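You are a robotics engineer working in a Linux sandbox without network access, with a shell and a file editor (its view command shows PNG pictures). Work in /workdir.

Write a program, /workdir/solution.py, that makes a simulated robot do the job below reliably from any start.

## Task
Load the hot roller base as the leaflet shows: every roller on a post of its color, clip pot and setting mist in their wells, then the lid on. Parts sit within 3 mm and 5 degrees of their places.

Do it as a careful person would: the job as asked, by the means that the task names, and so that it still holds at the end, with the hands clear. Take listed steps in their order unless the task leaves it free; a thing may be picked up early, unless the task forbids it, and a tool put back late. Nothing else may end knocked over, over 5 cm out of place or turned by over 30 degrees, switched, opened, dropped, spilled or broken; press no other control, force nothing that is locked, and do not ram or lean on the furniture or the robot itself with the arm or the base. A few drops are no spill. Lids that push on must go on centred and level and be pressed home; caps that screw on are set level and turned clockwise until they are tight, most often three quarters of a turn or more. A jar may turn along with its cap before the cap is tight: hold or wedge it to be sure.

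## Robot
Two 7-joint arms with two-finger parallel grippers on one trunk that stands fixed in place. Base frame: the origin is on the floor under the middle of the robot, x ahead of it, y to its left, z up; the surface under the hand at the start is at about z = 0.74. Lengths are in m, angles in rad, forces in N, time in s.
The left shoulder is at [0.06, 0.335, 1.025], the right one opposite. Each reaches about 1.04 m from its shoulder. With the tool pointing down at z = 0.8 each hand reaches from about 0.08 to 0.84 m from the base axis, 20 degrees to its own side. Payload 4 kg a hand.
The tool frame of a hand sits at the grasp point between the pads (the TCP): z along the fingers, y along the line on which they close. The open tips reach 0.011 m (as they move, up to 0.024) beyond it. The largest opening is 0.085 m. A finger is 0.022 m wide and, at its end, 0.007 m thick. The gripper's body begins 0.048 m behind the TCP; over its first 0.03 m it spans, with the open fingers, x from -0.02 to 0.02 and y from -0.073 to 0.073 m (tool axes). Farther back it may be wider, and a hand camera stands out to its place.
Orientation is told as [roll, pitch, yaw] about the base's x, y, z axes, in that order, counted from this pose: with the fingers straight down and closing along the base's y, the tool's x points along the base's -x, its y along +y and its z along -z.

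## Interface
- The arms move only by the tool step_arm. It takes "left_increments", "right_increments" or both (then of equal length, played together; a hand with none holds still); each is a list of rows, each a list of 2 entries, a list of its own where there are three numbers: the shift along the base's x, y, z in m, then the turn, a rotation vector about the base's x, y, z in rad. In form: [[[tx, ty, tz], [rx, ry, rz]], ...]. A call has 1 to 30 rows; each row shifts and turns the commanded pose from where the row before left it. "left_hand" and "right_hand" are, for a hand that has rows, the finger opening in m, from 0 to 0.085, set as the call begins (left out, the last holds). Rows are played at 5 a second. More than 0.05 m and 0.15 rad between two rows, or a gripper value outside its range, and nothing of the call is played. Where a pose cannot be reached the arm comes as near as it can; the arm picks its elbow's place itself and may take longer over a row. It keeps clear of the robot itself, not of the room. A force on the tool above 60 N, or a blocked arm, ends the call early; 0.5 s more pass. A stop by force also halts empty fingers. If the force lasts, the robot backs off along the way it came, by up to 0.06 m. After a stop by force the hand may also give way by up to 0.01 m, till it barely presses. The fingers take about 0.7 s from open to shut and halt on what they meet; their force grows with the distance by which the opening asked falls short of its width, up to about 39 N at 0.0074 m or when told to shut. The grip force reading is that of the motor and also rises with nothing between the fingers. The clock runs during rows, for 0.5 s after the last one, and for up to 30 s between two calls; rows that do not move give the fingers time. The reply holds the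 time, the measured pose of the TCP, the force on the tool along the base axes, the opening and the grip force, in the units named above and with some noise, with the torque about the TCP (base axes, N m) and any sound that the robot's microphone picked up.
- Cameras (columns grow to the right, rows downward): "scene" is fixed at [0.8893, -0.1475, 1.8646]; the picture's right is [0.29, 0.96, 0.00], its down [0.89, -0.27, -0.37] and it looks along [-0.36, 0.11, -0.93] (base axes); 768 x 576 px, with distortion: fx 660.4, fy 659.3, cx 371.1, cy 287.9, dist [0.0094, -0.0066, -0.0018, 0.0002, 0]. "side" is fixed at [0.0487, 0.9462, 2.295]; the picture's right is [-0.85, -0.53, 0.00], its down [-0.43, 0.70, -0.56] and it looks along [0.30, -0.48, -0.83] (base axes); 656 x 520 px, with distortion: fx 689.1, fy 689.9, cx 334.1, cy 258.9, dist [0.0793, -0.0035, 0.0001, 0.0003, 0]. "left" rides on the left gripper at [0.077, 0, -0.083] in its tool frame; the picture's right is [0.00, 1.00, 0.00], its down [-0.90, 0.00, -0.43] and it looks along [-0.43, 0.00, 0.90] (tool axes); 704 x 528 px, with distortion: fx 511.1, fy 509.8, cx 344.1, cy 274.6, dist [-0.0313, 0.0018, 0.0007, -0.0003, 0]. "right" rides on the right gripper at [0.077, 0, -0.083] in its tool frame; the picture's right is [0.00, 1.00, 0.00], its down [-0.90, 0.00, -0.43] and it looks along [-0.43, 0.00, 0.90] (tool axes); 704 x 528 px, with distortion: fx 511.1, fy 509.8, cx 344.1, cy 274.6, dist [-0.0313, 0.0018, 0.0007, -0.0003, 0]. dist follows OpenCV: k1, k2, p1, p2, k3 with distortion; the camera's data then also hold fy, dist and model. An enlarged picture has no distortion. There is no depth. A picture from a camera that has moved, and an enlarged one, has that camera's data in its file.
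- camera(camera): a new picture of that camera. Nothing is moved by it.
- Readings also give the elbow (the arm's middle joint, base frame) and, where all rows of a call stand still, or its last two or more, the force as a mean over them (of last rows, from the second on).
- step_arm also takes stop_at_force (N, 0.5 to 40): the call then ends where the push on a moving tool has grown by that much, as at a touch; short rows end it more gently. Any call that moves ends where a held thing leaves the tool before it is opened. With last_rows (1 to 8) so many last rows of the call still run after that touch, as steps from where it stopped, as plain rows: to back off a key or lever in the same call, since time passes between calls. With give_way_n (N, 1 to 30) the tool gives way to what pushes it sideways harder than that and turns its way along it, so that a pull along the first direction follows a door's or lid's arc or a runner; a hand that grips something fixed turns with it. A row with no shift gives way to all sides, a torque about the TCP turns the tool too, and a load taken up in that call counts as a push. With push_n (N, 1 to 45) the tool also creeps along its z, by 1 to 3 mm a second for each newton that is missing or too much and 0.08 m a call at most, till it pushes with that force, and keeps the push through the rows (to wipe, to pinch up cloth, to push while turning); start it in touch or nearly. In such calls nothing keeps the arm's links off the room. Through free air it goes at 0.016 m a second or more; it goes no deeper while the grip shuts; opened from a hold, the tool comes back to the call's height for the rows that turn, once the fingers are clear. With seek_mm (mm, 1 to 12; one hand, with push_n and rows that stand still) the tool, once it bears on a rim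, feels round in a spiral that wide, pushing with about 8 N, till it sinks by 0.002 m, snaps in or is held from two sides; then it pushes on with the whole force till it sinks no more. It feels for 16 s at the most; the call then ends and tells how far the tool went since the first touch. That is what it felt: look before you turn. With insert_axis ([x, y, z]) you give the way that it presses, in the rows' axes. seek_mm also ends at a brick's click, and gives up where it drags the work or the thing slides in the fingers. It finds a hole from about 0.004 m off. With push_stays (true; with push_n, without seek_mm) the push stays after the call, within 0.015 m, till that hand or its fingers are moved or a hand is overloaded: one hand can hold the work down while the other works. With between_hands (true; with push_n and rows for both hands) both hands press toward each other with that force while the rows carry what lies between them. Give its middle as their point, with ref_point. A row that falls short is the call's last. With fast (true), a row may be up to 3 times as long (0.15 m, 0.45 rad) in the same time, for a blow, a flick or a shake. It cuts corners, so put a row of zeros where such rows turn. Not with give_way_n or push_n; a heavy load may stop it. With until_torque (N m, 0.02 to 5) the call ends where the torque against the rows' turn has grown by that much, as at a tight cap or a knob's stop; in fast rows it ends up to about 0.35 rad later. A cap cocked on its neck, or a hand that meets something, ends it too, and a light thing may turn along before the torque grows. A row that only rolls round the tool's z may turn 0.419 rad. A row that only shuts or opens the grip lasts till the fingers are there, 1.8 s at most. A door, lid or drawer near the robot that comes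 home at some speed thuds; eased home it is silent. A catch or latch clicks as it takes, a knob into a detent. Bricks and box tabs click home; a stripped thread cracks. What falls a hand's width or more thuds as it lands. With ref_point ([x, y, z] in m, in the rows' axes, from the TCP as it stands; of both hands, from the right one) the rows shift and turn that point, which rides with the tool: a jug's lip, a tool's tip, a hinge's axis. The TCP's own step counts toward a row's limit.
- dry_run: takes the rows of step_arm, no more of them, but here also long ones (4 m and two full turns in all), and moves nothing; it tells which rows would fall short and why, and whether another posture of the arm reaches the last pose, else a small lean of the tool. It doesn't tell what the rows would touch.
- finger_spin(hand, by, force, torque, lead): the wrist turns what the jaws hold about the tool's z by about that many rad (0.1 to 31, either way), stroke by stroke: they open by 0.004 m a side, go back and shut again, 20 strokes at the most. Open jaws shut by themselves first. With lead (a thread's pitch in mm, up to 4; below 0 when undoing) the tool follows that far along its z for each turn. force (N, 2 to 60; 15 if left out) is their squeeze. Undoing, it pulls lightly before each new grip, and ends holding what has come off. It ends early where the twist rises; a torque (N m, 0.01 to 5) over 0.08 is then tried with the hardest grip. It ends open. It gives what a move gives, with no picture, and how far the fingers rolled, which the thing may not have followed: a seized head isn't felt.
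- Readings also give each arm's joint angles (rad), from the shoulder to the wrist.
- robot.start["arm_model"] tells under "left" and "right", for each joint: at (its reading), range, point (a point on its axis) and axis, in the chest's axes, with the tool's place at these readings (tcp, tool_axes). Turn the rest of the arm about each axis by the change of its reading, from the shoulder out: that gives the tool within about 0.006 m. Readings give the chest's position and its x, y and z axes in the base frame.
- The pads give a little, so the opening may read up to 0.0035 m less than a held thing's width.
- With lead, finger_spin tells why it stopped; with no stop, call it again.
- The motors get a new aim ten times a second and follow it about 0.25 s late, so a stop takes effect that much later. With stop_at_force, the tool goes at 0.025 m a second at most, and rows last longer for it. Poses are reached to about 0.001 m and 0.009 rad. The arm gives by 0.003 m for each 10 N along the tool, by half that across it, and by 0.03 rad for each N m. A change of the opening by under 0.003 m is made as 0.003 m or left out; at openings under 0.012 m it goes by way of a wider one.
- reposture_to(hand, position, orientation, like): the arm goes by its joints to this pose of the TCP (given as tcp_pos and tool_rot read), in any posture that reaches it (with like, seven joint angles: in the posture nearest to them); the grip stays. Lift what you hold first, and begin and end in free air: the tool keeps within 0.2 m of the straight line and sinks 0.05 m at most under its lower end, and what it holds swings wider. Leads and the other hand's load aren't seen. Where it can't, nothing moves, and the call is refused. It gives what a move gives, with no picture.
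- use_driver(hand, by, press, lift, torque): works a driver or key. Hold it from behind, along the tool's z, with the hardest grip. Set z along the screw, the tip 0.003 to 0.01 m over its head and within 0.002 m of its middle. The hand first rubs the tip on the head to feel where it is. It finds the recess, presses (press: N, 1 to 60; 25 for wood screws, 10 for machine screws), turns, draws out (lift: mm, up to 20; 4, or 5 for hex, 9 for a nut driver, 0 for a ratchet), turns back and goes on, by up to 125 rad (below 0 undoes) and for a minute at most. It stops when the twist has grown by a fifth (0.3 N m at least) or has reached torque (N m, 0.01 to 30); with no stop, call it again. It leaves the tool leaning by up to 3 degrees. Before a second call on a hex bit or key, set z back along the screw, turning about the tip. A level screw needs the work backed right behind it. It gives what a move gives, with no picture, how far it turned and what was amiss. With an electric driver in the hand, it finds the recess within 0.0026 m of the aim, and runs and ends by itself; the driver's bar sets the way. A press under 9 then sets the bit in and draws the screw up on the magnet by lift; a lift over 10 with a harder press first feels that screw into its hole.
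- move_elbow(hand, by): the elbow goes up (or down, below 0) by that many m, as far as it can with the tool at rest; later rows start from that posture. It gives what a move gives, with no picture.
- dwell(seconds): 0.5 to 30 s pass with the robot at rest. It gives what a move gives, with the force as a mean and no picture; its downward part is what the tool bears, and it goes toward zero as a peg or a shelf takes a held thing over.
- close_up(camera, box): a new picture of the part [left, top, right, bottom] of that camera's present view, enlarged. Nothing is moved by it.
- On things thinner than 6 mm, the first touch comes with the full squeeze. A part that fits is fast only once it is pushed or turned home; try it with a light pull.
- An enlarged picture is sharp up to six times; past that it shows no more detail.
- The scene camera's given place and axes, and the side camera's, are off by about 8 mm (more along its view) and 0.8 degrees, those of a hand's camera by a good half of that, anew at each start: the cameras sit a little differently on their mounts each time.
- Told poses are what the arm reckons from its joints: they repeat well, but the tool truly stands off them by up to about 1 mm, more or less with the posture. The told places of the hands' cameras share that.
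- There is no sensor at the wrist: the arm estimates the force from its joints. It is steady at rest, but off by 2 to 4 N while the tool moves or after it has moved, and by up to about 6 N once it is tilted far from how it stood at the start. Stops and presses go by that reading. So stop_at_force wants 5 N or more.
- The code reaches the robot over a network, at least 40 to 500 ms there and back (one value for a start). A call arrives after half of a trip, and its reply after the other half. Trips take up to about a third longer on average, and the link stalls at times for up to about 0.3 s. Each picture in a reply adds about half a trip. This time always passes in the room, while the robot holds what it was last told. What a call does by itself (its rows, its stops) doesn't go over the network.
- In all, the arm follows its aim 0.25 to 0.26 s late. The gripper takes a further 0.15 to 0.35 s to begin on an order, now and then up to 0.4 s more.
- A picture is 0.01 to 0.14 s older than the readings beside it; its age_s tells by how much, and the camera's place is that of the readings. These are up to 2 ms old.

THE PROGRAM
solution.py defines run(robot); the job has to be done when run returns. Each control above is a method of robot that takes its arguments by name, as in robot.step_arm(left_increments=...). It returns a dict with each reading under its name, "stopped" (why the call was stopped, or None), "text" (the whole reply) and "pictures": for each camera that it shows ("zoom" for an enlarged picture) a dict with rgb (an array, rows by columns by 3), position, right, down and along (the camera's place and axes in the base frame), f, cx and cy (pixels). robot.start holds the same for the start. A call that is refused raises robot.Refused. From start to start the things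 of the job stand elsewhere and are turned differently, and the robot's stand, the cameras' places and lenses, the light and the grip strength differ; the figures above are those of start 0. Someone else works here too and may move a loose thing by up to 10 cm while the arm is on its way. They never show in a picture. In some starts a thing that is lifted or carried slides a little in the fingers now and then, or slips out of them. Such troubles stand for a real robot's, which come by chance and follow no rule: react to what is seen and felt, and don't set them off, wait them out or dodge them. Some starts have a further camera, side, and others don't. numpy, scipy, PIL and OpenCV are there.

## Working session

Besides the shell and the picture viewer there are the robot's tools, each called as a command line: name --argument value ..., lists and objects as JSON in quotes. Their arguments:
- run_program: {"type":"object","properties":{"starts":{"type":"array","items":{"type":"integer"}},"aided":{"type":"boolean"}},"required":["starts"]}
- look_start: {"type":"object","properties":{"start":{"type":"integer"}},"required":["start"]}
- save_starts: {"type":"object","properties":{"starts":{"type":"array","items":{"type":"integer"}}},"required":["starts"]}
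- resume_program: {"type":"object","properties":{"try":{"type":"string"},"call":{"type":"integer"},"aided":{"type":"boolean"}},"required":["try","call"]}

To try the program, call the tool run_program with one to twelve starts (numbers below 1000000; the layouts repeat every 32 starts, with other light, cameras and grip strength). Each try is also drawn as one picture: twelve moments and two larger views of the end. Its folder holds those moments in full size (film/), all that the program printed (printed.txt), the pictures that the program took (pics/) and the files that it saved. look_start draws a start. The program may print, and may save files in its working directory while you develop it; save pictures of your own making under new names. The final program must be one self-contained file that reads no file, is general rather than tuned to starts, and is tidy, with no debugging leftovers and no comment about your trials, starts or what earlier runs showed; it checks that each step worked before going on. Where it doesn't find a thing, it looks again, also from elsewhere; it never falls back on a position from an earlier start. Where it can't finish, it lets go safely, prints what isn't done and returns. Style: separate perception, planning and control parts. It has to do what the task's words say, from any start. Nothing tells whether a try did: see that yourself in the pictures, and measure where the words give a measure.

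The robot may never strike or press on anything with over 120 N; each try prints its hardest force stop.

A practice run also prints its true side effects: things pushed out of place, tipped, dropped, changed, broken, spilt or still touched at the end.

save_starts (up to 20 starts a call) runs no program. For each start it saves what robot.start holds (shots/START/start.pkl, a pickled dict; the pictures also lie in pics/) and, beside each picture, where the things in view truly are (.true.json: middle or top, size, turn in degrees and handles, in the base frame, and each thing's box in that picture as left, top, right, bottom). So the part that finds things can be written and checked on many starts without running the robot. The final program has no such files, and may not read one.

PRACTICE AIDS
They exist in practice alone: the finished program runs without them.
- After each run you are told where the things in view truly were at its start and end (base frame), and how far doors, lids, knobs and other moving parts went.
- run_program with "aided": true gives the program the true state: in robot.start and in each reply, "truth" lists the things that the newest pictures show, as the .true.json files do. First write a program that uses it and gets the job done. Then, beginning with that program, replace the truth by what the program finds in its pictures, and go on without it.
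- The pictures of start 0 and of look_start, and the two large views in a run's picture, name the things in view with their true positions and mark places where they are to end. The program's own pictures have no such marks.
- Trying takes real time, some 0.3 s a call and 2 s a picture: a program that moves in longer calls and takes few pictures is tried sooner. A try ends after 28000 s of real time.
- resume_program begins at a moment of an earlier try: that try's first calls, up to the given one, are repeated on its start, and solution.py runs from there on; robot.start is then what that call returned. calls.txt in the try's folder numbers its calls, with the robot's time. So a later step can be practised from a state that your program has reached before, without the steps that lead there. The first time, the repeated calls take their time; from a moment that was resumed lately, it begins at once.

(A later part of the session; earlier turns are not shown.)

```bash
cd /workdir; cat src/c_planning.py src/d_control.py
```

```text
# ======================================================================================
# Planning
# ======================================================================================

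WRIST_BACK = 0.3095
WRIST_RANGE = (0.30, 0.712)
HEADING_RANGE = deg(115)
TILT_RANGE = deg([-35, 78])
PLUMB_TILT = deg(25)        # the hand's camera then looks straight down
ROW_SHIFT, ROW_TURN = 0.04, 0.13
ROOM_TO_TAKE, ROOM_TO_LEAVE = 0.013, 0.008
AMPLE_CLEARANCE = 0.007
TALLEST = DECK_HEIGHT + LARGE.height
HEADROOM = 0.022
APPROACH = 0.03


class Reach:
    """Which tool poses an arm can take, judged by where they put its wrist."""

    def __init__(self, shoulder):
        self.shoulder = shoulder

    def bearing(self, point):
        return np.arctan2(point[1] - self.shoulder[1], point[0] - self.shoulder[0])

    def headings(self, point, step=deg(5)):
        return self.bearing(point) + np.arange(-HEADING_RANGE, HEADING_RANGE + step / 2, step)

    def angles(self, tool):
        """Heading, tilt and roll, with the heading counted from the arm's own direction."""
        heading, tilt, roll = tool_angles(tool.R)
        return np.array([wrap(heading, self.bearing(tool.p)), tilt, roll])

    def twist(self, tool):
        return abs(self.angles(tool)[0] - self.bearing(tool.p))

    def wrist(self, tool):
        return tool.p - WRIST_BACK * tool.axis - self.shoulder

    def allows(self, tool, lift=0.0):
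        return all(WRIST_RANGE[0] <= np.linalg.norm(self.wrist(tool) + UP * rise) <= WRIST_RANGE[1]
                   for rise in (0.0, lift))

    def nearest(self, tool, slack=0.0):
        """The pose itself, or the nearest one at its height that the arm reaches."""
        wrist = self.wrist(tool)
        length = np.clip(np.linalg.norm(wrist), WRIST_RANGE[0] - slack, WRIST_RANGE[1] + slack)
        level = wrist * [1, 1, 0]
        return tool.shifted(unit(level) * np.sqrt(max(length ** 2 - wrist[2] ** 2, 0.01)) - level)

    def path(self, start, start_angles, goal, step=ROW_SHIFT):
        """Poses a row apart along the straight way to the goal, bent where that is out of reach."""
        swing = self.angles(goal) - start_angles
        count = int(max(1, np.ceil(np.linalg.norm(goal.p - start.p) / step),
                        np.ceil(np.linalg.norm(swing) / ROW_TURN)))
        while True:
            poses = [self.nearest(Pose(start.p + share * (goal.p - start.p),
                                       tool_axes(*(start_angles + share * swing))), 0.01)
                     for share in np.arange(1, count) / count] + [goal]
            if count > 200 or all(np.linalg.norm(a.p - b.p) < 0.048 and a.angle_to(b) < 0.145
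                                  for a, b in zip([start] + poses, poses)):
                return poses
            count += 1 + count // 5


# ---- looking --------------------------------------------------------------------------

def looking_at(target, distance, heading, tilt):
    axes = tool_axes(heading, tilt)
    return Pose(target - axes @ CAMERA_IN_TOOL.apply([0, 0, distance]), axes)


def plan_look(reach, target, distance, heading=None):
    """A pose from which the camera sees the target, from as straight above as the arm reaches."""
    heading = reach.bearing(target) if heading is None else heading
    poses = [looking_at(target, distance, heading, tilt) for tilt in deg([25, 32, 18, 39, 46])]
    return next((pose for pose in poses if reach.allows(pose)), reach.nearest(poses[-1]))


def plan_calibration(reach, target, count=5):
    """Poses that look at the target from directions as unlike as the arm reaches."""
    poses = [looking_at(target, 0.31, reach.bearing(target) + heading, tilt)
             for heading in deg([-60, -40, -20, 0, 20, 40, 60]) for tilt in deg([5, 15, 25, 35, 45, 55, 65])]
    poses = [pose for pose in poses if reach.allows(pose) and pose.p[2] > target[2] + 0.13]
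    least_tilt = min(reach.angles(pose)[1] for pose in poses)
    poses = [pose for pose in poses if reach.angles(pose)[1] < least_tilt + deg(45)]
    chosen = [min(poses, key=lambda pose: reach.angles(pose)[0] + 3 * reach.angles(pose)[1])]
    while len(chosen) < count:
        chosen.append(max(poses, key=lambda pose: min(pose.angle_to(other) for other in chosen)))
    return sorted(chosen, key=lambda pose: reach.angles(pose)[0])


def plan_views(reach, scene, target, distance, count=3):
    """Poses that look at the target from places as far apart as the arm reaches."""
    poses = [looking_at(target, distance + farther, reach.bearing(target) + heading, tilt)
             for heading in deg([0, -30, 30, -60, 60, -90, 90]) for tilt in deg([-8, 5, 25, 42, 57])
             for farther in (0, 0.04)]
    poses = [pose for pose in poses if reach.allows(pose) and pose.p[0] < scene.back
             and pose.p[2] > scene.table + TALLEST + HEADROOM + 0.03]
    if len(poses) < count:
        return []
    eyes = np.array([unit(pose.apply(CAMERA_IN_TOOL.p) - target) for pose in poses])
    apart = np.linalg.norm(eyes[:, None] - eyes, axis=-1)
    chosen = list(np.unravel_index(apart.argmax(), apart.shape))
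    while len(chosen) < count:
        chosen.append(apart[chosen].min(0).argmax())
    return sorted((poses[index] for index in chosen), key=lambda pose: reach.angles(pose)[0])


def search_places(reach, level):
    """Points that together cover the table as far as an arm sees it, its own side first."""
    side = np.sign(reach.shoulder[1])
    return [np.array([x, side * y, level]) for x, y in
            ((0.54, 0.36), (0.74, 0.33), (0.60, 0.10), (0.62, 0.58), (0.40, 0.15), (0.42, 0.55),
             (0.80, 0.10), (0.52, -0.10))]


def parking(reach, table):
    place = np.array([0.40, np.sign(reach.shoulder[1]) * 0.55, table + 0.30])
    return Pose(place, tool_axes(reach.bearing(place), PLUMB_TILT))


# ---- room for the hand ----------------------------------------------------------------

def box_points(low, high, spacing=0.009):
    axes = [np.linspace(a, b, 2 + int((b - a) / spacing)) for a, b in zip(low, high)]
    grid = np.stack(np.meshgrid(*axes), -1).reshape(-1, 3)
    return grid[np.any(np.isclose(grid, low) | np.isclose(grid, high), 1)]


PALM_POINTS = np.vstack([box_points((-0.02, -0.04, -0.075), (0.02, 0.04, -0.048)),
                         box_points((-0.056, -0.04, -0.125), (0.06, 0.04, -0.074), 0.014),
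                         box_points((0.06, -0.025, -0.125), (0.102, 0.025, -0.070), 0.014),
                         *(column(0.056, z, z - 0.02) for z in np.arange(-0.14, -0.35, -0.04))])


@lru_cache
def hand_points(opening):
    slabs = finger_slabs(opening)
    layers = np.vstack([np.linspace(a, b, 1 + int((a[3] - b[3]) / 0.006), endpoint=False)
                        for a, b in zip(slabs, slabs[1:])] + [slabs[-1:]])
    fingers = [[share * half, side * y, z] for half, inner, outer, z in layers
               for share in (-1, -0.35, 0.35, 1) for y in (inner, outer) for side in (1, -1)]
    return np.vstack([fingers, PALM_POINTS])


class Obstacles:
    """All that stands on the table, as upright columns and blocks."""

    def __init__(self, scene, without=None):
        columns = scene.base_columns()
        if isinstance(without, Slot):
            columns = columns[np.linalg.norm(columns[:, :2] - scene.base.apply(without.mouth)[:2], axis=1) > 0.01]
        self.columns = np.vstack([columns, scene.loose_columns(without), scene.clutter])
        self.blocks = [(scene.base, DECK_HALF), (scene.base.shifted(-UP * DECK_STEP), BASE_HALF)]
        if scene.lid is not None:
            self.blocks += [(scene.lid, HANDLE_HALF), (scene.lid.shifted(-UP * HANDLE_HEIGHT), LID_HALF)]
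        self.table = scene.table

    def clearance(self, points, enough=0.02):
        """How far these points stay from everything, when they come straight down."""
        points = points[points[:, 2] < self.table + TALLEST + enough]
        if len(points) == 0:
            return enough
        low, high = points.min(0) - 0.03 - enough, points.max(0) + 0.03 + enough
        columns = self.columns[np.all((self.columns[:, :2] > low[:2]) & (self.columns[:, :2] < high[:2]), 1)]
        aside = np.hypot(points[:, :1] - columns[:, 0], points[:, 1:2] - columns[:, 1]) - columns[:, 3]
        gaps = [np.maximum(aside, points[:, 2:] - columns[:, 2]).min(initial=enough)]
        for pose, half in self.blocks:
            local = pose.local(points)
            gaps.append(np.maximum((np.abs(local[:, :2]) - half).max(1), local[:, 2]).min())
        return min(gaps)


# ---- taking and placing round parts ---------------------------------------------------

@dataclass
class Plan:
    tool: Pose
    clearance: float
    merit: float
    width: float = None     # of what the fingers close on


def usual_hold(kind, tilt):
    """An upright part in the frame of a tool that holds it at this tilt."""
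    return Pose(-UP * kind.grip, tool_axes(0, tilt)).inverse()


def standing_tilt(hold):
    """The tool's tilt at which a held part is upright."""
    return np.arctan2(hold.axis[0], -hold.axis[2])


def upright_tool(hold, top, heading):
    """The tool pose that stands a held part upright with its top at this point."""
    axes = tool_axes(heading, standing_tilt(hold), -np.arcsin(hold.axis[1]))
    return Pose(top - axes @ hold.p, axes)


def carrying_height(table, kind):
    """Where the top of a carried part has to be for its foot to pass over everything."""
    return table + TALLEST + HEADROOM + kind.height


def plan_upright(reach, obstacles, kind, hold, top, room, avoid=()):
    """The best heading at which to take or leave an upright part; None if none is in reach."""
    points = hand_points(2 * kind.radius + room)
    lift = carrying_height(obstacles.table, kind) - top[2]
    plans = []
    for heading in reach.headings(top):
        tool = upright_tool(hold, top, heading)
        if reach.allows(tool, lift):
            clearance = obstacles.clearance(tool.apply(points))
            tried = sum(abs(wrap(heading - other)) < deg(30) for other in avoid)
            merit = min(clearance, AMPLE_CLEARANCE) - 0.0012 * abs(heading - reach.bearing(top)) - 0.004 * tried
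            plans.append(Plan(tool, clearance, merit))
    return max(plans, key=lambda plan: plan.merit, default=None)


def plan_fetch(reach, scene, thing, slot, avoid=()):
    """How to take an upright part so that it can also be put into the slot."""
    kind, plans = thing.kind, []
    around_thing, around_slot = Obstacles(scene, thing), Obstacles(scene, slot)
    for tilt in deg([25, 18, 32, 10, 38, 2, 44]):
        hold = usual_hold(kind, tilt)
        take = plan_upright(reach, around_thing, kind, hold, thing.pose.p, ROOM_TO_TAKE, avoid)
        leave = take and plan_upright(reach, around_slot, kind, hold, scene.base.apply(slot.seat), ROOM_TO_LEAVE)
        if leave:
            plans.append(Plan(take.tool, min(take.clearance, leave.clearance),
                              min(take.merit, leave.merit) - 0.005 * abs(tilt - PLUMB_TILT)))
            if plans[-1].clearance > 0.7 * AMPLE_CLEARANCE and not avoid:
                break
    return max(plans, key=lambda plan: plan.merit, default=None)


# ---- standing a fallen part up again --------------------------------------------------

def can_tilt(tilt):
    return TILT_RANGE[0] - 0.02 < tilt < TILT_RANGE[1]


def can_stand(hold):
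    """Whether the hand can stand a part up without taking a new grip."""
    return abs(hold.axis[1]) < 0.5 and can_tilt(standing_tilt(hold))


def way_out(tool):
    """The steepest way up that leaves a part midway between the open pads."""
    return unit(UP - tool.R[2, 1] * tool.R[:, 1])


def grasps_of(thing, floor):
    """Tool poses that close across a part or on its ends, each with the width and the length of contact."""
    kind, pose = thing.kind, thing.pose
    ways = [(closing, 2 * kind.radius, np.linspace(kind.cap + 0.01, kind.height - 0.012, 3))
            for closing in spokes(32) @ pose.R.T]
    ways += [(side * pose.axis, kind.height, [kind.height / 2]) for side in (1, -1)]
    core = pose.apply(-np.outer(np.arange(kind.cap + 0.002, kind.height - 0.001, 0.002), UP))
    for closing, width, depths in ways:
        if abs(closing[2]) > np.sin(deg(24)):
            continue
        tip, points = finger_reach(width), hand_points(width + 0.004)
        for tilt in deg(np.arange(-35, 66, 5)):
            axes = tool_axes(np.arctan2(closing[0], -closing[1]), tilt, -np.arcsin(closing[2]))
            lowest = (points @ axes[2]).min()
            for depth in depths:
                tool = Pose(pose.apply(-UP * depth) - (tip - 0.012) * axes[:, 2], axes)
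                tool = tool.shifted(way_out(tool) * max(floor + 0.002 - tool.p[2] - lowest, 0) / way_out(tool)[2])
                x, _, z = tool.local(core).T
                contact = 0.002 * np.sum((np.abs(x) < 0.011) & (z < tip - 0.003) & (z > tip - 0.035))
                if contact > 0.011 and tool.local(part_hull(kind, pose))[:, 2].min() > -0.044:
                    yield tool, width, contact


def plan_set_down(reach, scene, load, spots):
    """How to put a part on one of the spots: upright, or else lying so that the next grip can stand it up."""
    obstacles, hold, upright = Obstacles(scene), load.hold, can_stand(load.hold)
    if abs(hold.axis[1]) > 0.5:
        tilts = [PLUMB_TILT]
    else:
        tilts = [tilt for tilt in wrap(standing_tilt(hold) - deg([0] if upright else [90, -90])) if can_tilt(tilt)]
    hand = hand_points(2 * load.kind.radius + ROOM_TO_TAKE if abs(hold.axis[1]) < 0.5 else FULL_OPENING)
    plans = []
    for tilt, spot in product(tilts, spots):
        for heading in reach.headings(spot, deg(11.5)):
            tool = upright_tool(hold, spot, heading) if upright else Pose(spot, tool_axes(heading, tilt))
            hull = load.hull(tool)
            tool = tool.shifted([*(spot - hull.mean(0))[:2], spot[2] - hull[:, 2].min()])
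            points = np.vstack([tool.apply(hand), load.hull(tool)])
            drop = max(spot[2] - points[:, 2].min(), 0)
            if drop > (0 if upright else 0.012) + 1e-6 or not reach.allows(tool, 0.16):
                continue
            clearance = obstacles.clearance(points)
            away = (tool @ hold).axis @ unit((spot - reach.shoulder) * [1, 1, 0])
            cramped = max(0.40 - np.linalg.norm(reach.wrist(tool)), 0)
            merit = clearance - drop + 0.015 * away - 0.003 * reach.twist(tool) - 0.1 * cramped
            plans.append(Plan(tool.shifted(UP * drop), clearance, merit))
    return max((plan for plan in plans if plan.clearance > 0.005), key=lambda plan: plan.merit, default=None)


def choose_spots(reach, scene, bare, count=14):
    """Of the bare spots, a spread of those within easy reach that have room round them."""
    obstacles = Obstacles(scene)
    bare = [spot for spot in bare if 0.38 < np.linalg.norm((spot - reach.shoulder)[:2]) < 0.60
            and 0.39 < spot[0] < scene.back - 0.05]
    rooms = [(obstacles.clearance(spot[None], 0.1), spot) for spot in bare]
    spots = []
    for room, spot in sorted(rooms, key=lambda item: -item[0]):
        if room > 0.045 and all(np.linalg.norm(spot - other) > 0.05 for other in spots):
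            spots.append(spot)
    return spots[:count]


def plan_rescue(reach, scene, thing, spots, avoid):
    """How to take a fallen part so that it can be put down on one of the spots; None if there is no way."""
    obstacles, floor, plans = Obstacles(scene, thing), scene.floor(thing.middle), []
    for tool, width, contact in grasps_of(thing, floor):
        if reach.twist(tool) > HEADING_RANGE or not reach.allows(tool, 0.16):
            continue
        points = tool.apply(hand_points(width + ROOM_TO_LEAVE))
        points[:, 2] = np.maximum(points[:, 2], floor + AMPLE_CLEARANCE)
        clearance = min(obstacles.clearance(points + way_out(tool) * back) for back in (0, APPROACH))
        hold = tool.inverse() @ thing.pose
        _, tilt, roll = tool_angles(tool.R)
        effort = abs(tilt) + 2 * abs(roll) + (abs(standing_tilt(hold)) * 1.2 if can_stand(hold) else 3.0)
        tried = sum(tool.angle_to(other) < deg(20) and np.linalg.norm(tool.p - other.p) < 0.012 for other in avoid)
        merit = min(clearance, AMPLE_CLEARANCE) + 0.1 * min(contact, 0.022) - 0.003 * effort - 0.005 * tried
        plans.append(Plan(tool, clearance, merit - 0.02 * hold.p @ hold.axis, width))
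    others = replace(scene, things=[other for other in scene.things if other is not thing])
    failed = []
    for plan in sorted((plan for plan in plans if plan.clearance > -0.001), key=lambda plan: -plan.merit):
        load = Load(thing.kind, plan.tool.inverse() @ thing.pose, thing.pose)
        if not any(load.hold.axis @ axis > np.cos(deg(8)) for axis in failed):
            if plan_set_down(reach, others, load, spots):
                return plan
            failed.append(load.hold.axis)
    return None


# ---- the lid --------------------------------------------------------------------------

def lid_places(base):
    """The lid fits either way round."""
    return [base @ LID_ON_BASE @ Pose.level([0, 0, 0], yaw) for yaw in (0, np.pi)]


def lid_lift(table, lid):
    return table + TALLEST + HEADROOM + LID_HEIGHT - lid.p[2]


def lid_grip(quarter_turns, tilt):
    """A tool on the lid's handle, in the lid's frame, and the handle's width between its pads."""
    axes = tool_axes(quarter_turns * np.pi / 2, tilt)
    width = 2 * HANDLE_HALF[1 - quarter_turns % 2]
    tip = finger_reach(width)
    depth = tip * np.cos(tilt) + 0.011 * abs(np.sin(tilt))
    return Pose(-(tip - 0.008) * axes[:, 2] * [1, 1, 0] + UP * (depth - HANDLE_HEIGHT + 0.002), axes), width


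def plan_lid_place(reach, scene, grip):
    """Of the lid's places, the one that this grip reaches best, or None."""
    places = [place for place in lid_places(scene.base) if reach.twist(place @ grip) <= HEADING_RANGE
              and reach.allows(place @ grip, lid_lift(scene.table, place))]
    return min(places, key=lambda place: reach.twist(place @ grip), default=None)


def plan_lid(reach, scene):
    """A grip that reaches the lid both where it is and on the base, with its width, or None."""
    options = []
    for quarter_turns in range(4):
        for tilt in deg(np.arange(-15, 50, 5)):
            grip, width = lid_grip(quarter_turns, tilt)
            tool = scene.lid @ grip
            if (reach.twist(tool) <= HEADING_RANGE and reach.allows(tool, lid_lift(scene.table, scene.lid))
                    and plan_lid_place(reach, scene, grip)):
                cost = abs(tilt - deg(20)) + 0.6 * (quarter_turns % 2) + 0.1 * reach.twist(tool)
                options.append((cost, grip, width))
    return min(options, key=lambda option: option[0])[1:] if options else None


def lid_offset(base, lid):
    """How far the lid is from its place: its middle, sideways and in height, and its turn."""
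    local = (base @ LID_ON_BASE).inverse() @ lid
    return np.linalg.norm(local.p[:2]), local.p[2], max(abs(wrap(local.yaw, 0, np.pi)), local.lean)


# ======================================================================================
# Control
# ======================================================================================

TOOL_AT_ZERO = np.diag([-1.0, 1.0, -1.0])
SHOULDER_ON_CHEST = {"left": [0.06, 0.335, 0.0], "right": [0.06, -0.335, 0.0]}
JOINT_SENSE = {"left": -1, "right": 1}
STILL_ROW = [[0.0, 0.0, 0.0], [0.0, 0.0, 0.0]]
ROWS_PER_CALL = 30
SQUEEZE = 0.007
ARM_GIVE = 0.0003


class Setback(Exception):
    """A step went wrong in a way that another try may mend."""


class Stuck(Exception):
    """The job cannot go on."""


class Arm:
    """One arm with its gripper and its camera."""

    def __init__(self, robot, side):
        self.robot, self.side = robot, side
        chest = Pose(robot.start["chest position"], np.array(robot.start["chest axes"]).T)
        self.reach = Reach(chest.apply(SHOULDER_ON_CHEST[side]))
        self.mount, self.gains = np.zeros(6), np.ones(3, np.float32)
        self.trim = Pose([0, 0, 0])     # from the tool as read to the tool as the pictures place it
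        self.gripped = None             # width of what the fingers hold
        self._read(robot.start)

    def _read(self, reply):
        def reading(name):
            return np.array(reply[f"{self.side}_{name}"], float)

        axes = Rotation.from_euler("xyz", reading("tool_rot")).as_matrix() @ TOOL_AT_ZERO
        self.as_read = Pose(reading("tcp_pos"), axes)
        self.pose = self.as_read @ self.trim
        self.force, self.gap = reading("force"), float(reading("finger_gap"))
        self.joints = reading("joint angles")
        # The last joint tells which way round the hand has come to its heading.
        self.angles = tool_angles(self.pose.R)
        twist = JOINT_SENSE[self.side] * self.joints[6]
        self.angles[0] = wrap(self.angles[0], self.reach.bearing(self.pose.p) + twist)

    @property
    def wound_up(self):
        """Whether the elbow has wandered so far round that a joint may come to its end."""
        return abs(self.joints[0]) > 2.0 or abs(self.joints[2]) > 1.7 or abs(self.joints[4]) > 2.2

    def _play(self, poses, rest=1, opening=None, force=None):
        """Go through poses a row apart and rest. Returns why the robot stopped early, if it did."""
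        rows = [[(b.p - a.p).tolist(), Rotation.from_matrix(b.R @ a.R.T).as_rotvec().tolist()]
                for a, b in zip([self.pose] + poses, poses)] + [STILL_ROW] * rest
        options = {} if force is None else {"stop_at_force": force}
        if opening is not None:
            options[f"{self.side}_hand"] = float(np.clip(opening, 0, FULL_OPENING))
        for first in range(0, len(rows), ROWS_PER_CALL):
            try:
                reply = self.robot.step_arm(**{f"{self.side}_increments": rows[first:first + ROWS_PER_CALL]}, **options)
            except self.robot.Refused as refusal:
                raise Setback(f"a move was refused: {refusal}") from None
            self._read(reply)
            self._check_grip(reply["stopped"] or "")
            if reply["stopped"]:
                return reply["stopped"]
        return None

    def _check_grip(self, stopped):
        if self.gripped is not None and ("left the tool" in stopped or self.gap < self.gripped - 0.0045):
            self.gripped = None
            raise Setback("it slipped out of the fingers")

    def _path(self, goal, step=ROW_SHIFT):
        return self.reach.path(self.pose, self.angles, goal, step)

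    def move(self, goal, opening=None, step=ROW_SHIFT):
        """Go straight to a pose through free air."""
        stopped = self._play(self._path(goal, step), opening=opening)
        if stopped:
            raise Setback(f"the {self.side} arm was stopped: {stopped}")
        if np.linalg.norm(self.pose.p - goal.p) > 0.012 or self.pose.angle_to(goal) > 0.08:
            raise Setback(f"the {self.side} arm fell short of a pose")

    def unwind(self, goal):
        """Go by the joints to a pose in free air, and arrive with the elbow up."""
        sense, bearing = JOINT_SENSE[self.side], self.reach.bearing(goal.p)
        posture = [sense * bearing, 0.4, 0.0, 1.5, 0.0, 0.9, sense * (self.reach.angles(goal)[0] - bearing)]
        try:
            reply = self.robot.reposture_to(
                hand=self.side, position=goal.p.tolist(), like=[float(angle) for angle in posture],
                orientation=Rotation.from_matrix(goal.R @ TOOL_AT_ZERO).as_euler("xyz").tolist())
        except self.robot.Refused:
            self.move(goal)
            return
        self._read(reply)
        self._check_grip(reply["stopped"] or "")

    def settle(self, goal, shift=0.0005, angle=0.007):
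        """Go to a pose and trim what is left of the error."""
        for _ in range(3):
            self.move(goal, step=0.02)
            if np.linalg.norm(self.pose.p - goal.p) < shift and self.pose.angle_to(goal) < angle:
                return

    def rise(self, height, step=ROW_SHIFT):
        if self.pose.p[2] < height - 0.003:
            self.move(self.reach.nearest(self.pose.at_height(height), 0.01), step=step)

    def travel(self, goal, height, opening=None):
        """Go up to this height, across, and down to the goal."""
        self.rise(height)
        above = self.reach.nearest(goal.at_height(max(height, goal.p[2])), 0.01)
        self.move(above, opening)
        if np.linalg.norm(above.p - goal.p) > 0.001:
            self.move(goal, step=0.025)

    def feel_to(self, goal, force):
        """Go slowly toward a pose until something pushes back. Returns whether it did."""
        return self._play(self._path(goal, 0.005), rest=0, force=force) is not None

    def ease_off(self):
        """Take the push off what the hand has been pressed onto."""
        self._play([self.pose.shifted(UP * (0.0008 + ARM_GIVE * np.clip(self.force[2], 0, 15)))])

    def grip(self, width):
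        """Shut the fingers on a thing of this width."""
        self._play([], rest=5, opening=width - SQUEEZE)
        if not -0.004 < self.gap - width < 0.003:
            self.release(width + ROOM_TO_TAKE)
            raise Setback("the fingers did not close on it")
        self.gripped = width

    def release(self, opening):
        self.gripped = None
        for _ in range(3):
            self._play([], rest=4, opening=opening)
            if self.gap > min(opening, FULL_OPENING) - 0.003:
                return

    def look(self):
        view = self.view_of(self.robot.camera(camera=self.side)["pictures"][self.side])
        self.trim, self.pose = self.as_read.inverse() @ view.tool, view.tool
        return view

    def view_of(self, picture):
        return View(picture, self.mount, self.gains, self.gap)
```

```bash
cd /workdir; sed -n 1,300p src/e_job.py
```

```text
# ======================================================================================
# The job
# ======================================================================================

TRIES = 8
TOUCH_FORCE = 8.0
SEATING_FORCE = 14.0
HOVER = 0.06
STAND_OFF = 0.05
OVERVIEW = 0.40


class Job:
    def __init__(self, robot):
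        self.arms = [Arm(robot, side) for side in ("left", "right")]
        self.arm = None         # the one that is at work; the other is parked
        self.scene = Scene()
        self.load = None        # what that arm carries
        self.mishap = None      # where a part was lost, or would not go in
        self.tried = []         # tool poses at which a fallen part was not got hold of
        self.misses = 0         # how often a part has missed its slot
        self.lid_is_on = False

    def run(self):
        self.prepare()
        for _ in range(3):
            for kind in KINDS:
                while self.scene.open_slots(kind):
                    self.persist(f"the {kind.name}", self.put_in, kind)
            self.persist("the check of the load", self.inspect_base)
            if len(self.scene.filled) == len(SLOTS):
                self.persist("the lid", self.put_lid_on)
                return
        raise Stuck("the parts do not stay in the base")

    def persist(self, name, step, *arguments):
        """Do a step, starting it afresh after each setback."""
        for _ in range(TRIES):
            try:
                return step(*arguments)
            except Setback as setback:
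                print(f"{name}: {setback}; trying again")
                self.free_hand()
        raise Stuck(f"{name} did not work out")

    def left_to_do(self):
        counts = [(len(self.scene.open_slots(kind)), kind.name) for kind in KINDS]
        return [f"{count} x {name}" for count, name in counts if count] + ([] if self.lid_is_on else ["lid"])

    # ---- getting about ----------------------------------------------------------------

    def clear_height(self, *goals):
        """A height of the tool at which it, and what it carries, passes over everything."""
        hanging = [0.03]
        if self.arm.gripped:
            hanging += [tool.p[2] - self.load.hull(tool)[:, 2].min() for tool in (self.arm.pose, *goals)]
        return self.scene.table + TALLEST + HEADROOM + max(hanging)

    def go(self, goal, opening=None):
        self.arm.travel(goal, self.clear_height(goal), opening)

    def park(self):
        """Take the arm out of the way, into a plain posture."""
        place = parking(self.arm.reach, self.scene.table)
        if self.arm.pose.p[2] < place.p[2] - 0.05:
            self.arm.rise(self.clear_height())
            self.arm.rise(place.p[2])
        self.arm.unwind(place)

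    def use(self, arm):
        if self.arm is not arm or arm.wound_up:
            self.park()
        self.arm = arm

    def both_arms(self):
        """The arm that is at work, then the other."""
        return sorted(self.arms, key=lambda arm: arm is not self.arm)

    def look(self):
        view = self.arm.look()
        if self.arm.gripped:
            kind, pose = self.load.kind, view.tool @ self.load.hold
            view.hide(handle_hull(pose, 0.002) if kind is None else part_hull(kind, pose, 0.001))
        return view

    def look_from(self, pose):
        self.go(pose)
        return self.look()

    def look_at(self, target, distance=OVERVIEW, heading=None):
        return self.look_from(plan_look(self.arm.reach, target, distance, heading))

    def look_round(self, target, distance):
        """Views of the target from several sides; none if no arm gets round it."""
        for arm in self.both_arms():
            poses = plan_views(arm.reach, self.scene, target, distance)
            if poses:
                self.use(arm)
                return [self.look_from(pose) for pose in poses]
        return []

    def close_on(self, kind, pose, width):
        """Grip what stands between the fingers, and lift it clear."""
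        self.arm.grip(width)
        self.load = Load(kind, self.arm.pose.inverse() @ pose, pose)
        self.arm.rise(self.clear_height(), step=0.025)

    def put_down(self, tool):
        """Lower the load until it rests, about at this pose of the tool, and let go of it."""
        self.go(tool.shifted(UP * 0.02))
        self.arm.feel_to(tool.shifted(-UP * 0.008), TOUCH_FORCE)
        self.let_go()

    def let_go(self):
        self.arm.ease_off()
        self.arm.release(self.arm.gripped + ROOM_TO_LEAVE)
        self.load = None

    def free_hand(self):
        """Put back what the hand still holds, and lift the hand clear."""
        arm, load = self.arm, self.load
        if load and load.kind:
            self.mishap = arm.pose.p
        try:
            if arm.gripped:
                self.put_down(load.origin @ load.hold.inverse())
                if load.kind:
                    self.scene.things.append(Thing(load.kind, load.origin))
        except Setback as setback:
            print(f"putting it back: {setback}")
        try:
            if self.load:
                self.load = None
                arm.release(arm.gap + SQUEEZE + ROOM_TO_LEAVE)
            arm.rise(self.clear_height())
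        except Setback as setback:
            print(f"lifting the hand: {setback}")

    # ---- finding things ---------------------------------------------------------------

    def prepare(self):
        """Clear the view, set up both cameras on the base, and find the lid and the loose parts."""
        scene = self.scene
        for self.arm in self.arms:
            self.persist("parking", self.park)
        self.persist("setting up the right camera", self.calibrate, self.arms[1])
        self.persist("looking for the lid", self.search_lid)
        self.persist("setting up the left camera", self.calibrate, self.arms[0])
        self.persist("the survey", self.survey)
        laid_out = [*scene.base.apply(block(BASE_HALF, 0, 0)), *(thing.pose.p for thing in scene.things)]
        scene.back = max(point[0] for point in laid_out)

    def search_base(self, free_tilt=False):
        """Find the base, wherever it stands, and measure it from above."""
        scene = self.scene
        level = scene.table + DECK_HEIGHT
        places = sorted(search_places(self.arm.reach, level), key=lambda place: abs(place[1]) + abs(place[0] - 0.6))
        for place in ([] if scene.base is None else [scene.base.p]) + places:
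            for _ in range(3):
                view = self.look_at(place)
                if free_tilt:
                    self.arm.gains = white_balance([view.picture])
                    view = self.arm.view_of(view.picture)
                fit = find_base(view, scene, free_tilt)
                if fit is None:
                    break
                if np.linalg.norm((fit.pose.p - place)[:2]) < 0.07:
                    scene.base = Pose.level([*fit.pose.p[:2], level], fit.pose.yaw)
                    return
                place = fit.pose.at_height(level).p
        raise Setback("the base is not to be seen")

    def calibrate(self, arm):
        """Learn how the camera really sits on the hand, from the base seen from several sides."""
        self.use(arm)
        scene, arm.mount = self.scene, np.zeros(6)
        self.search_base(free_tilt=True)
        views = [self.look_from(pose) for pose in plan_calibration(arm.reach, scene.base.p)]
        arm.gains = white_balance([view.picture for view in views])
        views = [arm.view_of(view.picture) for view in views]
        found = [(view, find_base(view, scene, free_tilt=True)) for view in views]
        found = [(view, fit.pose) for view, fit in found if fit and fit.hits.sum() > 150]
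        if len(found) < 3:
            raise Setback("too few views show the base")
        mount, base, error = solve_mount(*zip(*found))
        if error > 1.5:
            raise Setback("the views of the base disagree")
        arm.mount, scene.base = mount, base

    def sweep(self, *first):
        """Look over the table, place by place, noting what stands there. Yields each view."""
        scene = self.scene
        for arm in self.both_arms():
            for place in [*first, *search_places(arm.reach, scene.table + LARGE.height)]:
                self.use(arm)
                view = self.look_at(place)
                note_things(scene, view)
                scene.clutter = np.vstack([scene.clutter, find_clutter(view, scene.table)])
                yield view
            first = ()

    def survey(self):
        for _ in self.sweep():
            if not any(map(self.scene.missing, KINDS)):
                return

    def search_parts(self, near, enough):
        """Look for the parts that are missing, standing or fallen, until enough have been found."""
        scene, examined = self.scene, []
        for view in self.sweep(near):
            for kind in filter(scene.missing, KINDS):
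                places = [place for place in find_patches(view, scene, kind)
                          if not any(kind is other and np.linalg.norm(place - seen) < 0.03 for other, seen in examined)]
                for place in sorted(places, key=lambda place: np.linalg.norm(place - near))[:3]:
                    if scene.missing(kind) and not enough():
                        examined.append((kind, place))
                        self.examine(self.look_round(place, 0.29), kind, place)
            if enough():
                return

    def examine(self, views, kind, place):
        """Add the part that the views show near a place to the scene, if there is one."""
        for view in views:
            note_things(self.scene, view)
        thing = locate_part(views, self.scene, kind, place) if views else None
        if thing:
            self.scene.things.append(thing)

    def follow_base(self, view):
        """Update the base from a view. Returns whether it stands about where it was."""
        fit = track_base(view, self.scene, self.scene.base, 0.003)
        if fit.support() < 0.5 or fit.hits.sum() < 30:
            return False
        self.scene.base = fit.pose
        return True

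    def inspect_base(self):
        """See from several sides which slots are filled, and whether anything lies between them."""
        scene = self.scene
        views = self.look_round(scene.base.p + UP * POST_HEIGHT, 0.31)
        if not any([self.follow_base(view) for view in views]):
            self.search_base()
            raise Setback("the base has been moved")
        for slot in SLOTS:
            votes = [slot_is_filled(view, scene.base, slot) for view in views]
            if votes.count(True) > votes.count(False):
                scene.filled.add(slot)
            elif votes.count(False) > votes.count(True):
                scene.filled.discard(slot)
        for kind, view in product(KINDS, views):
            for place in find_patches(view, scene, kind)[:3]:
                if scene.on_base(place):
                    self.examine(views, kind, place)

    # ---- parts that have fallen -------------------------------------------------------

    def put_in_order(self, kind):
        """After a mishap find every part and stand it up; see to it that one of this kind is at hand."""
        scene = self.scene
        for _ in range(10):
            if self.mishap is not None:
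                near = np.array([*self.mishap[:2], scene.table + LARGE.radius])
                if scene.on_base(near, 0.08):
                    self.inspect_base()
                if any(map(scene.missing, KINDS)):
                    self.search_parts(near, lambda: not any(map(scene.missing, KINDS)))
                self.mishap = None
            elif scene.strays():
                self.rescue(max(scene.strays(), key=lambda thing: thing.middle[2]))
            elif scene.open_slots(kind) and not scene.loose(kind):
                self.search_parts(scene.base.p, lambda: scene.loose(kind))
                if not scene.loose(kind):
                    self.mishap = scene.base.p
                    raise Setback("none is to be found")
            else:
                return
        raise Setback("the fallen parts will not stand")

    def rescue(self, thing):
        """Pick up a fallen part and put it down on a bare spot, upright if this grip allows it."""
        scene, kind = self.scene, thing.kind
        self.mishap = thing.middle
        for arm in self.both_arms():
            self.use(arm)
            spots = self.find_spots()
            plan = plan_rescue(arm.reach, scene, thing, spots, self.tried)
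            if plan:
                break
        try:
            if plan is None:
                raise Setback("the hand cannot get at a fallen part")
            self.tried.append(plan.tool)
            self.reach_for_fallen(thing, plan)
        finally:
            scene.things.remove(thing)
        self.close_on(kind, thing.pose, plan.width)
        plan = plan_set_down(arm.reach, scene, self.load, spots)
        if plan is None:
```

```bash
cd /workdir; sed -n 300,560p src/e_job.py; cat dev/devtail.py dev/drophook.py
```

```text
        if plan is None:
            raise Setback("there is no room to put a fallen part down")
        self.mishap = self.load.hull(plan.tool).mean(0)
        self.put_down(plan.tool)
        self.tried.clear()
        arm.rise(self.clear_height(), step=0.02)

    def find_spots(self):
        """Bare places on the table, on the working arm's side."""
        scene, reach = self.scene, self.arm.reach
        view = self.look_at(np.array([0.50, 0.75 * reach.shoulder[1], scene.table]), 0.48)
        note_things(scene, view)
        return choose_spots(reach, scene, find_bare_spots(view, scene.table + TRAY_FLOOR))

    def reach_for_fallen(self, thing, plan):
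        """Lower the open fingers round a fallen part."""
        arm, tool = self.arm, plan.tool
        before = tool.shifted(way_out(tool) * APPROACH)
        room = ROOM_TO_TAKE if plan.clearance > AMPLE_CLEARANCE - 1e-4 else ROOM_TO_LEAVE
        self.go(before.shifted(UP * 0.04), plan.width + room)
        if not lies_as_known(self.look(), self.scene, thing):
            raise Setback("a fallen part has rolled on")
        blocked = arm.feel_to(before, TOUCH_FORCE) and arm.pose.p[2] > before.p[2] + 0.003
        if not blocked and arm.feel_to(tool, TOUCH_FORCE):
            # The fingers may come to rest on the tray's rim and still reach down to the part's middle.
            blocked = arm.pose.p[2] > tool.p[2] + 0.008
            arm.ease_off()
        if blocked:
            raise Setback("the fingers met something on the way down")

    # ---- rollers, pot and mist --------------------------------------------------------

    def put_in(self, kind):
        """Put one part of this kind into one of its slots."""
        scene = self.scene
        self.put_in_order(kind)
        if scene.open_slots(kind):
            slot = max(scene.open_slots(kind), key=lambda slot: scene.base.apply(slot.mouth)[0])
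            self.fetch(slot)
            self.insert(slot)

    def choose(self, slot, avoid):
        """The arm, the part and the grasp that suit the slot best."""
        scene = self.scene
        for arm in self.both_arms():
            plans = [(thing, plan_fetch(arm.reach, scene, thing, slot, avoid.get(thing, ())))
                     for thing in scene.loose(slot.kind)]
            plans = [(thing, plan) for thing, plan in plans if plan and plan.clearance > -0.002]
            if plans:
                return (arm, *max(plans, key=lambda item: item[1].merit))
        raise Setback("none is to be had")

    def fetch(self, slot):
        """Take a part for the slot, after a close look at it and at what stands round it."""
        scene, kind, avoid = self.scene, slot.kind, {}
        opening = 2 * kind.radius + ROOM_TO_TAKE
        for _ in range(8):
            arm, thing, plan = self.choose(slot, avoid)
            self.use(arm)
            top = thing.pose.p
            self.go(plan.tool.shifted(UP * (HOVER + kind.grip)), opening)
            if thing not in note_things(scene, self.look()):
                if len(avoid.setdefault(thing, [])) > 1 and thing in scene.things:
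                    scene.things.remove(thing)
                avoid[thing].append(arm.angles[0])
                continue
            tool = plan.tool.shifted(thing.pose.p - top)
            clearance = Obstacles(scene, thing).clearance(tool.apply(hand_points(opening)))
            if (np.linalg.norm(thing.pose.p - top) < 0.008 and clearance > min(plan.clearance - 0.001, 0.003)
                    and self.reach_for(thing, tool)):
                break
        else:
            raise Setback("it is not where it was seen")
        scene.things.remove(thing)
        self.mishap = thing.middle
        self.close_on(kind, thing.pose, 2 * kind.radius)
        self.mishap = None
        self.measure_hold(track_held)

    def reach_for(self, thing, tool):
        """Lower the open fingers round an upright part. Returns whether it is still there."""
        arm, kind = self.arm, thing.kind
        arm.move(tool.shifted(UP * (kind.grip + 0.032)), step=0.02)
        top = track_top(self.look(), kind, thing.pose.p, 0.002)
        if top is None or np.linalg.norm(top - thing.pose.p) > 0.003:
            return False
        if arm.feel_to(tool, TOUCH_FORCE) and arm.pose.p[2] > tool.p[2] + 0.003:
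            raise Setback("the fingers met something on the way down")
        fit = track_held_top(self.look(), kind, thing.pose)
        if fit.support(0) < 0.5 or np.linalg.norm((fit.pose.p - thing.pose.p)[:2]) > 0.005:
            return False
        thing.pose = Pose(fit.pose.p)
        return True

    def measure_hold(self, track):
        view = self.arm.look()
        fit = track(view, self.load.kind, view.tool @ self.load.hold)
        if fit.support(0) < 0.5:
            raise Setback("it does not sit in the fingers as it should")
        self.load.hold = view.tool.inverse() @ fit.pose

    def measure_hold_aside(self, side):
        """Measure the hold beside the base, where no ring of its own colour lies behind the part."""
        arm, base = self.arm, self.scene.base
        place = base.apply([0.06 * side, 0.12 * np.sign(base.local(arm.reach.shoulder)[1]), 0])
        self.go(arm.reach.nearest(Pose([*place[:2], self.clear_height()], arm.pose.R)))
        self.measure_hold(track_held)

    def sight_slot(self, slot):
        """Bring the held part up to its slot and see that both are as thought. Returns the heading."""
        arm, scene, kind = self.arm, self.scene, slot.kind
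        confirmed = False
        for _ in range(6):
            hold, seat = self.load.hold, scene.base.apply(slot.seat)
            plan = plan_upright(arm.reach, Obstacles(scene, slot), kind, hold, seat, ROOM_TO_LEAVE)
            if plan is None or plan.clearance < -0.002:
                raise Setback("the hand has no room at its place")
            heading = tool_angles(plan.tool.R)[0]
            stand_off = turn(UP * heading) @ [-STAND_OFF, 0, carrying_height(scene.table, kind) - seat[2]]
            view = self.look_from(arm.reach.nearest(plan.tool.shifted(stand_off)))
            if not (self.follow_base(view) or confirmed):
                self.search_base()
                confirmed = np.linalg.norm(scene.base.apply(slot.seat) - seat) < 0.003
            elif has_slid(arm.view_of(view.picture), kind, view.tool @ hold):
                self.measure_hold_aside(0)
            else:
                return heading
        raise Setback("it will not stay put over its place")

    def lower_into(self, slot, heading, offset):
        """Lower the held part onto its slot. Returns whether it went all the way in."""
        arm, scene, kind = self.arm, self.scene, slot.kind
        seat = scene.base.apply(slot.seat)
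        depth = slot.entry + kind.height - slot.seat[2]
        tool = upright_tool(self.load.hold, seat + offset, heading)
        self.go(tool.shifted(UP * (carrying_height(scene.table, kind) - seat[2])))
        arm.settle(tool.shifted(UP * (depth + 0.007)))
        for force in (TOUCH_FORCE, SEATING_FORCE):
            arm.feel_to(tool.shifted(-UP * 0.004), force)
            self.measure_hold(track_held_top)
            tool = upright_tool(self.load.hold, seat + offset, heading)
            miss = (arm.pose @ self.load.hold).p - seat
            if np.linalg.norm(miss[:2]) > 0.0045 or miss[2] > depth - 0.004 and arm.force[2] > 4:
                break
            if miss[2] < 0.003:
                return not base_has_moved(self.look(), scene)
        return False

    def insert(self, slot):
        """Put the held part into its slot, let go once it is home, and see that it sits there."""
        arm, scene = self.arm, self.scene
        for attempt in range(4):
            heading = self.sight_slot(slot)
            miss = turn(UP * (heading + self.misses * deg(137))) @ [0.002 * (attempt > 1), 0, 0]
            if self.lower_into(slot, heading, miss):
                break
            self.misses += 1
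            self.measure_hold_aside((-1) ** attempt)
        else:
            raise Setback("it does not go in")
        self.let_go()
        scene.filled.add(slot)
        arm.rise(self.clear_height() + 0.01, step=0.025)
        if slot_is_filled(self.look(), scene.base, slot) is False:
            scene.filled.remove(slot)
            self.mishap = arm.pose.p
            raise Setback("it did not stay in its place")

    # ---- the lid ----------------------------------------------------------------------

    def search_lid(self):
        scene = self.scene
        heights = scene.table + LID_HEIGHT + np.array([0.0, DECK_HEIGHT - DECK_STEP])
        for arm in reversed(self.arms):
            self.use(arm)
            places = search_places(arm.reach, heights[0])
            for place in ([] if scene.lid is None else [scene.lid.p]) + places:
                view = self.look_at(place, 0.36)
                fits = [fit for fit in (find_lid(view, height) for height in heights) if fit]
                if fits:
                    scene.lid = max(fits, key=lambda fit: fit.hits.sum()).pose
                    return
        raise Setback("it is not to be seen")

    def put_lid_on(self):
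        self.search_lid()
        self.fetch_lid()
        self.seat_lid()
        self.check_lid()

    def fetch_lid(self):
        arm, scene = self.arm, self.scene
        plan = plan_lid(arm.reach, scene)
        if plan is None:
            raise Setback("it is out of reach")
        grip, width = plan
        self.go((scene.lid @ grip).shifted(UP * 0.07), width + 0.02)
        fit = track_lid([self.look()], scene.lid, 0.003)
        if fit.support(0) < 0.5:
            raise Setback("it is not where it was seen")
        scene.lid = fit.pose
        tool = scene.lid @ grip
        arm.settle(tool.shifted(UP * 0.03))
        if arm.feel_to(tool, TOUCH_FORCE) and arm.pose.p[2] > tool.p[2] + 0.003:
            raise Setback("the fingers met something on the way down")
        self.close_on(None, scene.lid, width)

    def seat_lid(self):
        arm, scene, load = self.arm, self.scene, self.load
        for _ in range(4):
            place = plan_lid_place(arm.reach, scene, load.hold.inverse())
            if place is None:
                raise Setback("the base is out of reach")
            view = self.look_from((place @ load.hold.inverse()).shifted(UP * lid_lift(scene.table, place)))
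            if not self.follow_base(view):
                self.search_base()
                continue
            for height in (0.045, 0.02):
                view = arm.look()
                load.hold = view.tool.inverse() @ track_held_lid(view, view.tool @ load.hold).pose
                self.follow_base(view)
                place = min(lid_places(scene.base), key=place.angle_to)
                tool = place @ load.hold.inverse()
                if arm.feel_to(tool.shifted(UP * height), TOUCH_FORCE) and arm.force[2] > 4:
                    break
                arm.settle(tool.shifted(UP * height), angle=0.004)
            else:
                arm.feel_to(tool.shifted(-UP * 0.004), SEATING_FORCE)
            if arm.pose.p[2] - tool.p[2] < 0.004:
                break
        else:
            raise Setback("it does not go on")
        self.let_go()
        scene.lid = place
        arm.rise(arm.pose.p[2] + 0.06, step=0.02)

    def check_lid(self):
        scene = self.scene
        view = self.look_at(scene.lid.p, 0.30, self.arm.angles[0])
        fit = track_lid([view], scene.lid, 0.003)
        scene.lid = fit.pose
        aside, above, askew = lid_offset(scene.base, scene.lid)
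        if fit.support(0) < 0.5 or aside > 0.0022 or askew > deg(2):
            raise Setback("it does not sit in its place")
        self.lid_is_on = True


def run(robot):
    job = Job(robot)
    try:
        job.run()
    except Stuck as reason:
        print(f"Giving up: {reason}.")
    job.free_hand()
    try:
        job.park()
    except Setback as setback:
        print(f"Parking: {setback}.")
    print("Not done: " + ", ".join(job.left_to_do()) if job.left_to_do() else "The base is loaded and the lid is on.")


# ---- development logging ----
import functools, time, traceback, sys
_LOG = []
_state = dict(n=0, t=0.0, truth={})
def _log(*a):
    _LOG.append(f"[{_state['n']:3d} {_state['t']:6.1f}] " + ' '.join(str(x) for x in a))
def _f(v, k=1000, d=1): return '(' + ' '.join(f'{x*k:.{d}f}' for x in np.ravel(v)) + ')'
class _Spy:
    def __init__(s, r):
        s.r = r; s.start = r.start; s.Refused = r.Refused; s._truth(r.start)
    def _truth(s, r):
        T = r.get('truth') or []
        _state['now'] = T
        for t in T:
            old = _state['truth'].setdefault(t['name'], [])
            key = (*t['centre'], t['tilt'])
            if not any(np.abs(np.array(key[:3]) - o[:3]).max() < 0.0025 and abs(key[3] - o[3]) < 3 for o in old):
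                old.append(np.array(key))
                if _state['n']: _log('    TRUTH', t['name'], t['centre'], 'yaw', t['yaw'], 'tilt', t['tilt'])
    def __getattr__(s, name):
        def call(**k):
            try: r = getattr(s.r, name)(**k)
            except s.r.Refused as e:
                _log('REFUSED', name, str(e)[:200]); raise
            _state['n'] += 1; _state['t'] = r.get('time_s', _state['t'])
            if name == 'step_arm':
                side = 'left' if 'left_increments' in k else 'right'
                extra = [l for l in r['text'].split('\n') if not l.startswith(('left_', 'right_', 'chest', 'time', 'truth')) and 'allow a turn' not in l and l.strip()]
                aim = _state.setdefault(side, np.array(s.start[side + '_tcp_pos'])) + np.sum([x[0] for x in k[side + '_increments']], 0)
                e = np.array(r[side + '_tcp_pos']) - aim
                _state[side] = np.array(r[side + '_tcp_pos']) if r['stopped'] or extra else aim
                _log(side[0], 'e', _f(e), len(k[side + '_increments']), 'F' if 'stop_at_force' in k else '', _f(r[side + '_tcp_pos']), 'f', _f(r[side + '_force'], 1), 'gap', r[side + '_finger_gap'], 'j', _f(r[side + '_joint angles'],1), r['stopped'] or '', ' '.join(extra)[:150])
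            else:
                if name == 'reposture_to':
                    _state[k['hand']] = np.array(r[k['hand'] + '_tcp_pos'])
                    _log(name, k['hand'], _f(r[k['hand'] + '_tcp_pos']), 'j', _f(r[k['hand'] + '_joint angles'], 1), r['stopped'] or '')
                else: _log(name, *k.values()); s._truth(r)
            return r
        return call
def _wrap(name, show, owner=None):
    f = getattr(owner, name) if owner else globals()[name]
    @functools.wraps(f)
    def g(*a, **k):
        r = f(*a, **k)
        try: _log('  ', name, show(r, *a, **k))
        except ZeroDivisionError: pass
        except Exception as e: _log('  ', name, 'logerr', repr(e))
        return r
    setattr(owner, name, g) if owner else globals().__setitem__(name, g)
def _fit(f): return 'None' if f is None else f"{_f(f.pose.p)} yaw {np.degrees(f.pose.yaw):.2f} ax {_f(f.pose.axis[:2],57.3)} hits {int(f.hits.sum())}/{int(f.seen.sum())} first {int(f.hits[0])}/{int(f.seen[0])}"
for _n in ('find_base', 'find_lid', 'track_lid'): _wrap(_n, lambda r, *a, **k: _fit(r))
_wrap('track_held', lambda r, v, k, e: f"{k.name} {_fit(r)} d {_f((r.pose.p-e.p)@v.tool.R)}")
_wrap('track_held_lid', lambda r, v, e: f"{_fit(r)} {r.hits} {r.seen} d {_f((r.pose.p-e.p)@e.R)} sp {_f(r.spread,1000,2)}")
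_wrap('track_held_top', lambda r, v, k, e: f"{k.name} {_fit(r)} d {_f((r.pose.p-e.p)@v.tool.R)}")
_wrap('base_has_moved', lambda r, v, s: f"{r} {_fit(track_base(v, s, s.base, 0.002))}")
_wrap('has_slid', lambda r, *a: r)
_wrap('slot_is_filled', lambda r, v, b, s: f"{SLOTS.index(s)} {r}" if r is not (s in _state['job'].scene.filled) or sys._getframe(2).f_code.co_name=='insert' else 1/0)
_init = Job.__init__
def _new_init(s, r): _state['job'] = s; _init(s, r)
Job.__init__ = _new_init
_wrap('white_balance', lambda r, p: _f(r,1,3))
_wrap('solve_mount', lambda r, v, b: f"n {len(v)} {_f(r[0])} base {_f(r[1].p)} {np.degrees(r[1].yaw):.2f} err {r[2]:.2f}")
_wrap('note_things', lambda r, s, v: f"shown {len(r)} known " + ''.join(str(len(s.loose(k))) for k in KINDS))
_wrap('lid_offset', lambda r, *a: _f(r))
_wrap('follow_base', lambda r, j, v: f"{r} {_f(j.scene.base.p)} {np.degrees(j.scene.base.yaw):.2f}", Job)
_wrap('choose', lambda r, j, s, *a: f"slot {SLOTS.index(s)} {r[0].side} {r[1].kind.name} {_f(r[1].pose.p)} angles {_f(tool_angles(r[2].tool.R),57.3,0)} clear {r[2].clearance*1000:.1f}", Job)
_wrap('find_patches', lambda r, v, s, k: f"{k.colour} {' '.join(_f(p,1000,0) for p in r)}" if r else 1/0)
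_wrap('locate_part', lambda r, v, s, k, p: f"{k.name} near {_f(p,1000,0)} -> " + ('None' if r is None else f"mid {_f(r.middle)} ax {_f(r.pose.axis,1,2)}"))
_wrap('shares', lambda r, *a: _f(r,1,2), Silhouettes)
_wrap('dot_contrast', lambda r, *a: f'{r:.2f}')
_wrap('lies_as_known', lambda r, *a: r)
_wrap('choose_spots', lambda r, re, s, b: f'{len(r)} of {len(b)}')
_wrap('plan_rescue', lambda r, re, s, t, *a: 'None' if r is None else f"{_f(r.tool.p)} angles {_f(re.angles(r.tool),57.3,0)} w {r.width*1000:.0f} clear {r.clearance*1000:.1f} stand {57.3*standing_tilt(r.tool.inverse()@t.pose):.0f}")
_wrap('plan_set_down', lambda r, re, s, l, *a: 'None' if r is None else f"{_f(r.tool.p)} angles {_f(re.angles(r.tool),57.3,0)} clear {r.clearance*1000:.1f} ax {_f((r.tool@l.hold).axis,1,2)}")
_print = print
def print(*a):
    _log('PRINT', *a); _print(f"[{_state['n']} {_state['t']:.0f}s]", *a)
_run = run
def run(robot):
    t0 = time.process_time()
    try: _run(_Spy(robot))
    except Exception:
        _log(traceback.format_exc()); _print(traceback.format_exc()[-700:])
    _print(f"calls {_state['n']} sim {_state['t']:.0f} cpu {time.process_time()-t0:.0f}")
    open('log.txt', 'w').write('\n'.join(_LOG) + '\n')

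# ---- development: drop parts on purpose ----
_insert = Job.insert
_dropped = set()
def _drop_insert(job, slot):
    arm, scene, kind = job.arm, job.scene, slot.kind
    rng = _state.setdefault('rng', np.random.default_rng(int(abs(arm.robot.start['left_joint angles'][1]) * 1e5) + SEED))
    key = SLOTS.index(slot)
    if key not in _dropped:
        _dropped.add(key)
        if rng.random() < (0.95 if kind.cap else P_DROP):
            a, b = arm.pose.p, scene.base.apply(slot.seat)
            u = rng.choice([0, rng.random(), 1], p=[0.3, 0.35, 0.35])
            p = a + u * (b - a) + rng.normal(size=3) * 0.015
            h, t, r = arm.angles
            job.go(arm.reach.nearest(Pose([p[0], p[1], a[2]], tool_axes(h + rng.normal() * 0.3, t + rng.uniform(-0.3, 0.4), rng.uniform(-0.25, 0.25)))))
            arm.release(arm.gripped + 0.006)
            _log('DROP', kind.name, _f(arm.pose.p))
            raise Setback('DROPPED')
    return _insert(job, slot)
Job.insert = _drop_insert
SEED, P_DROP = 0, 0.3
```

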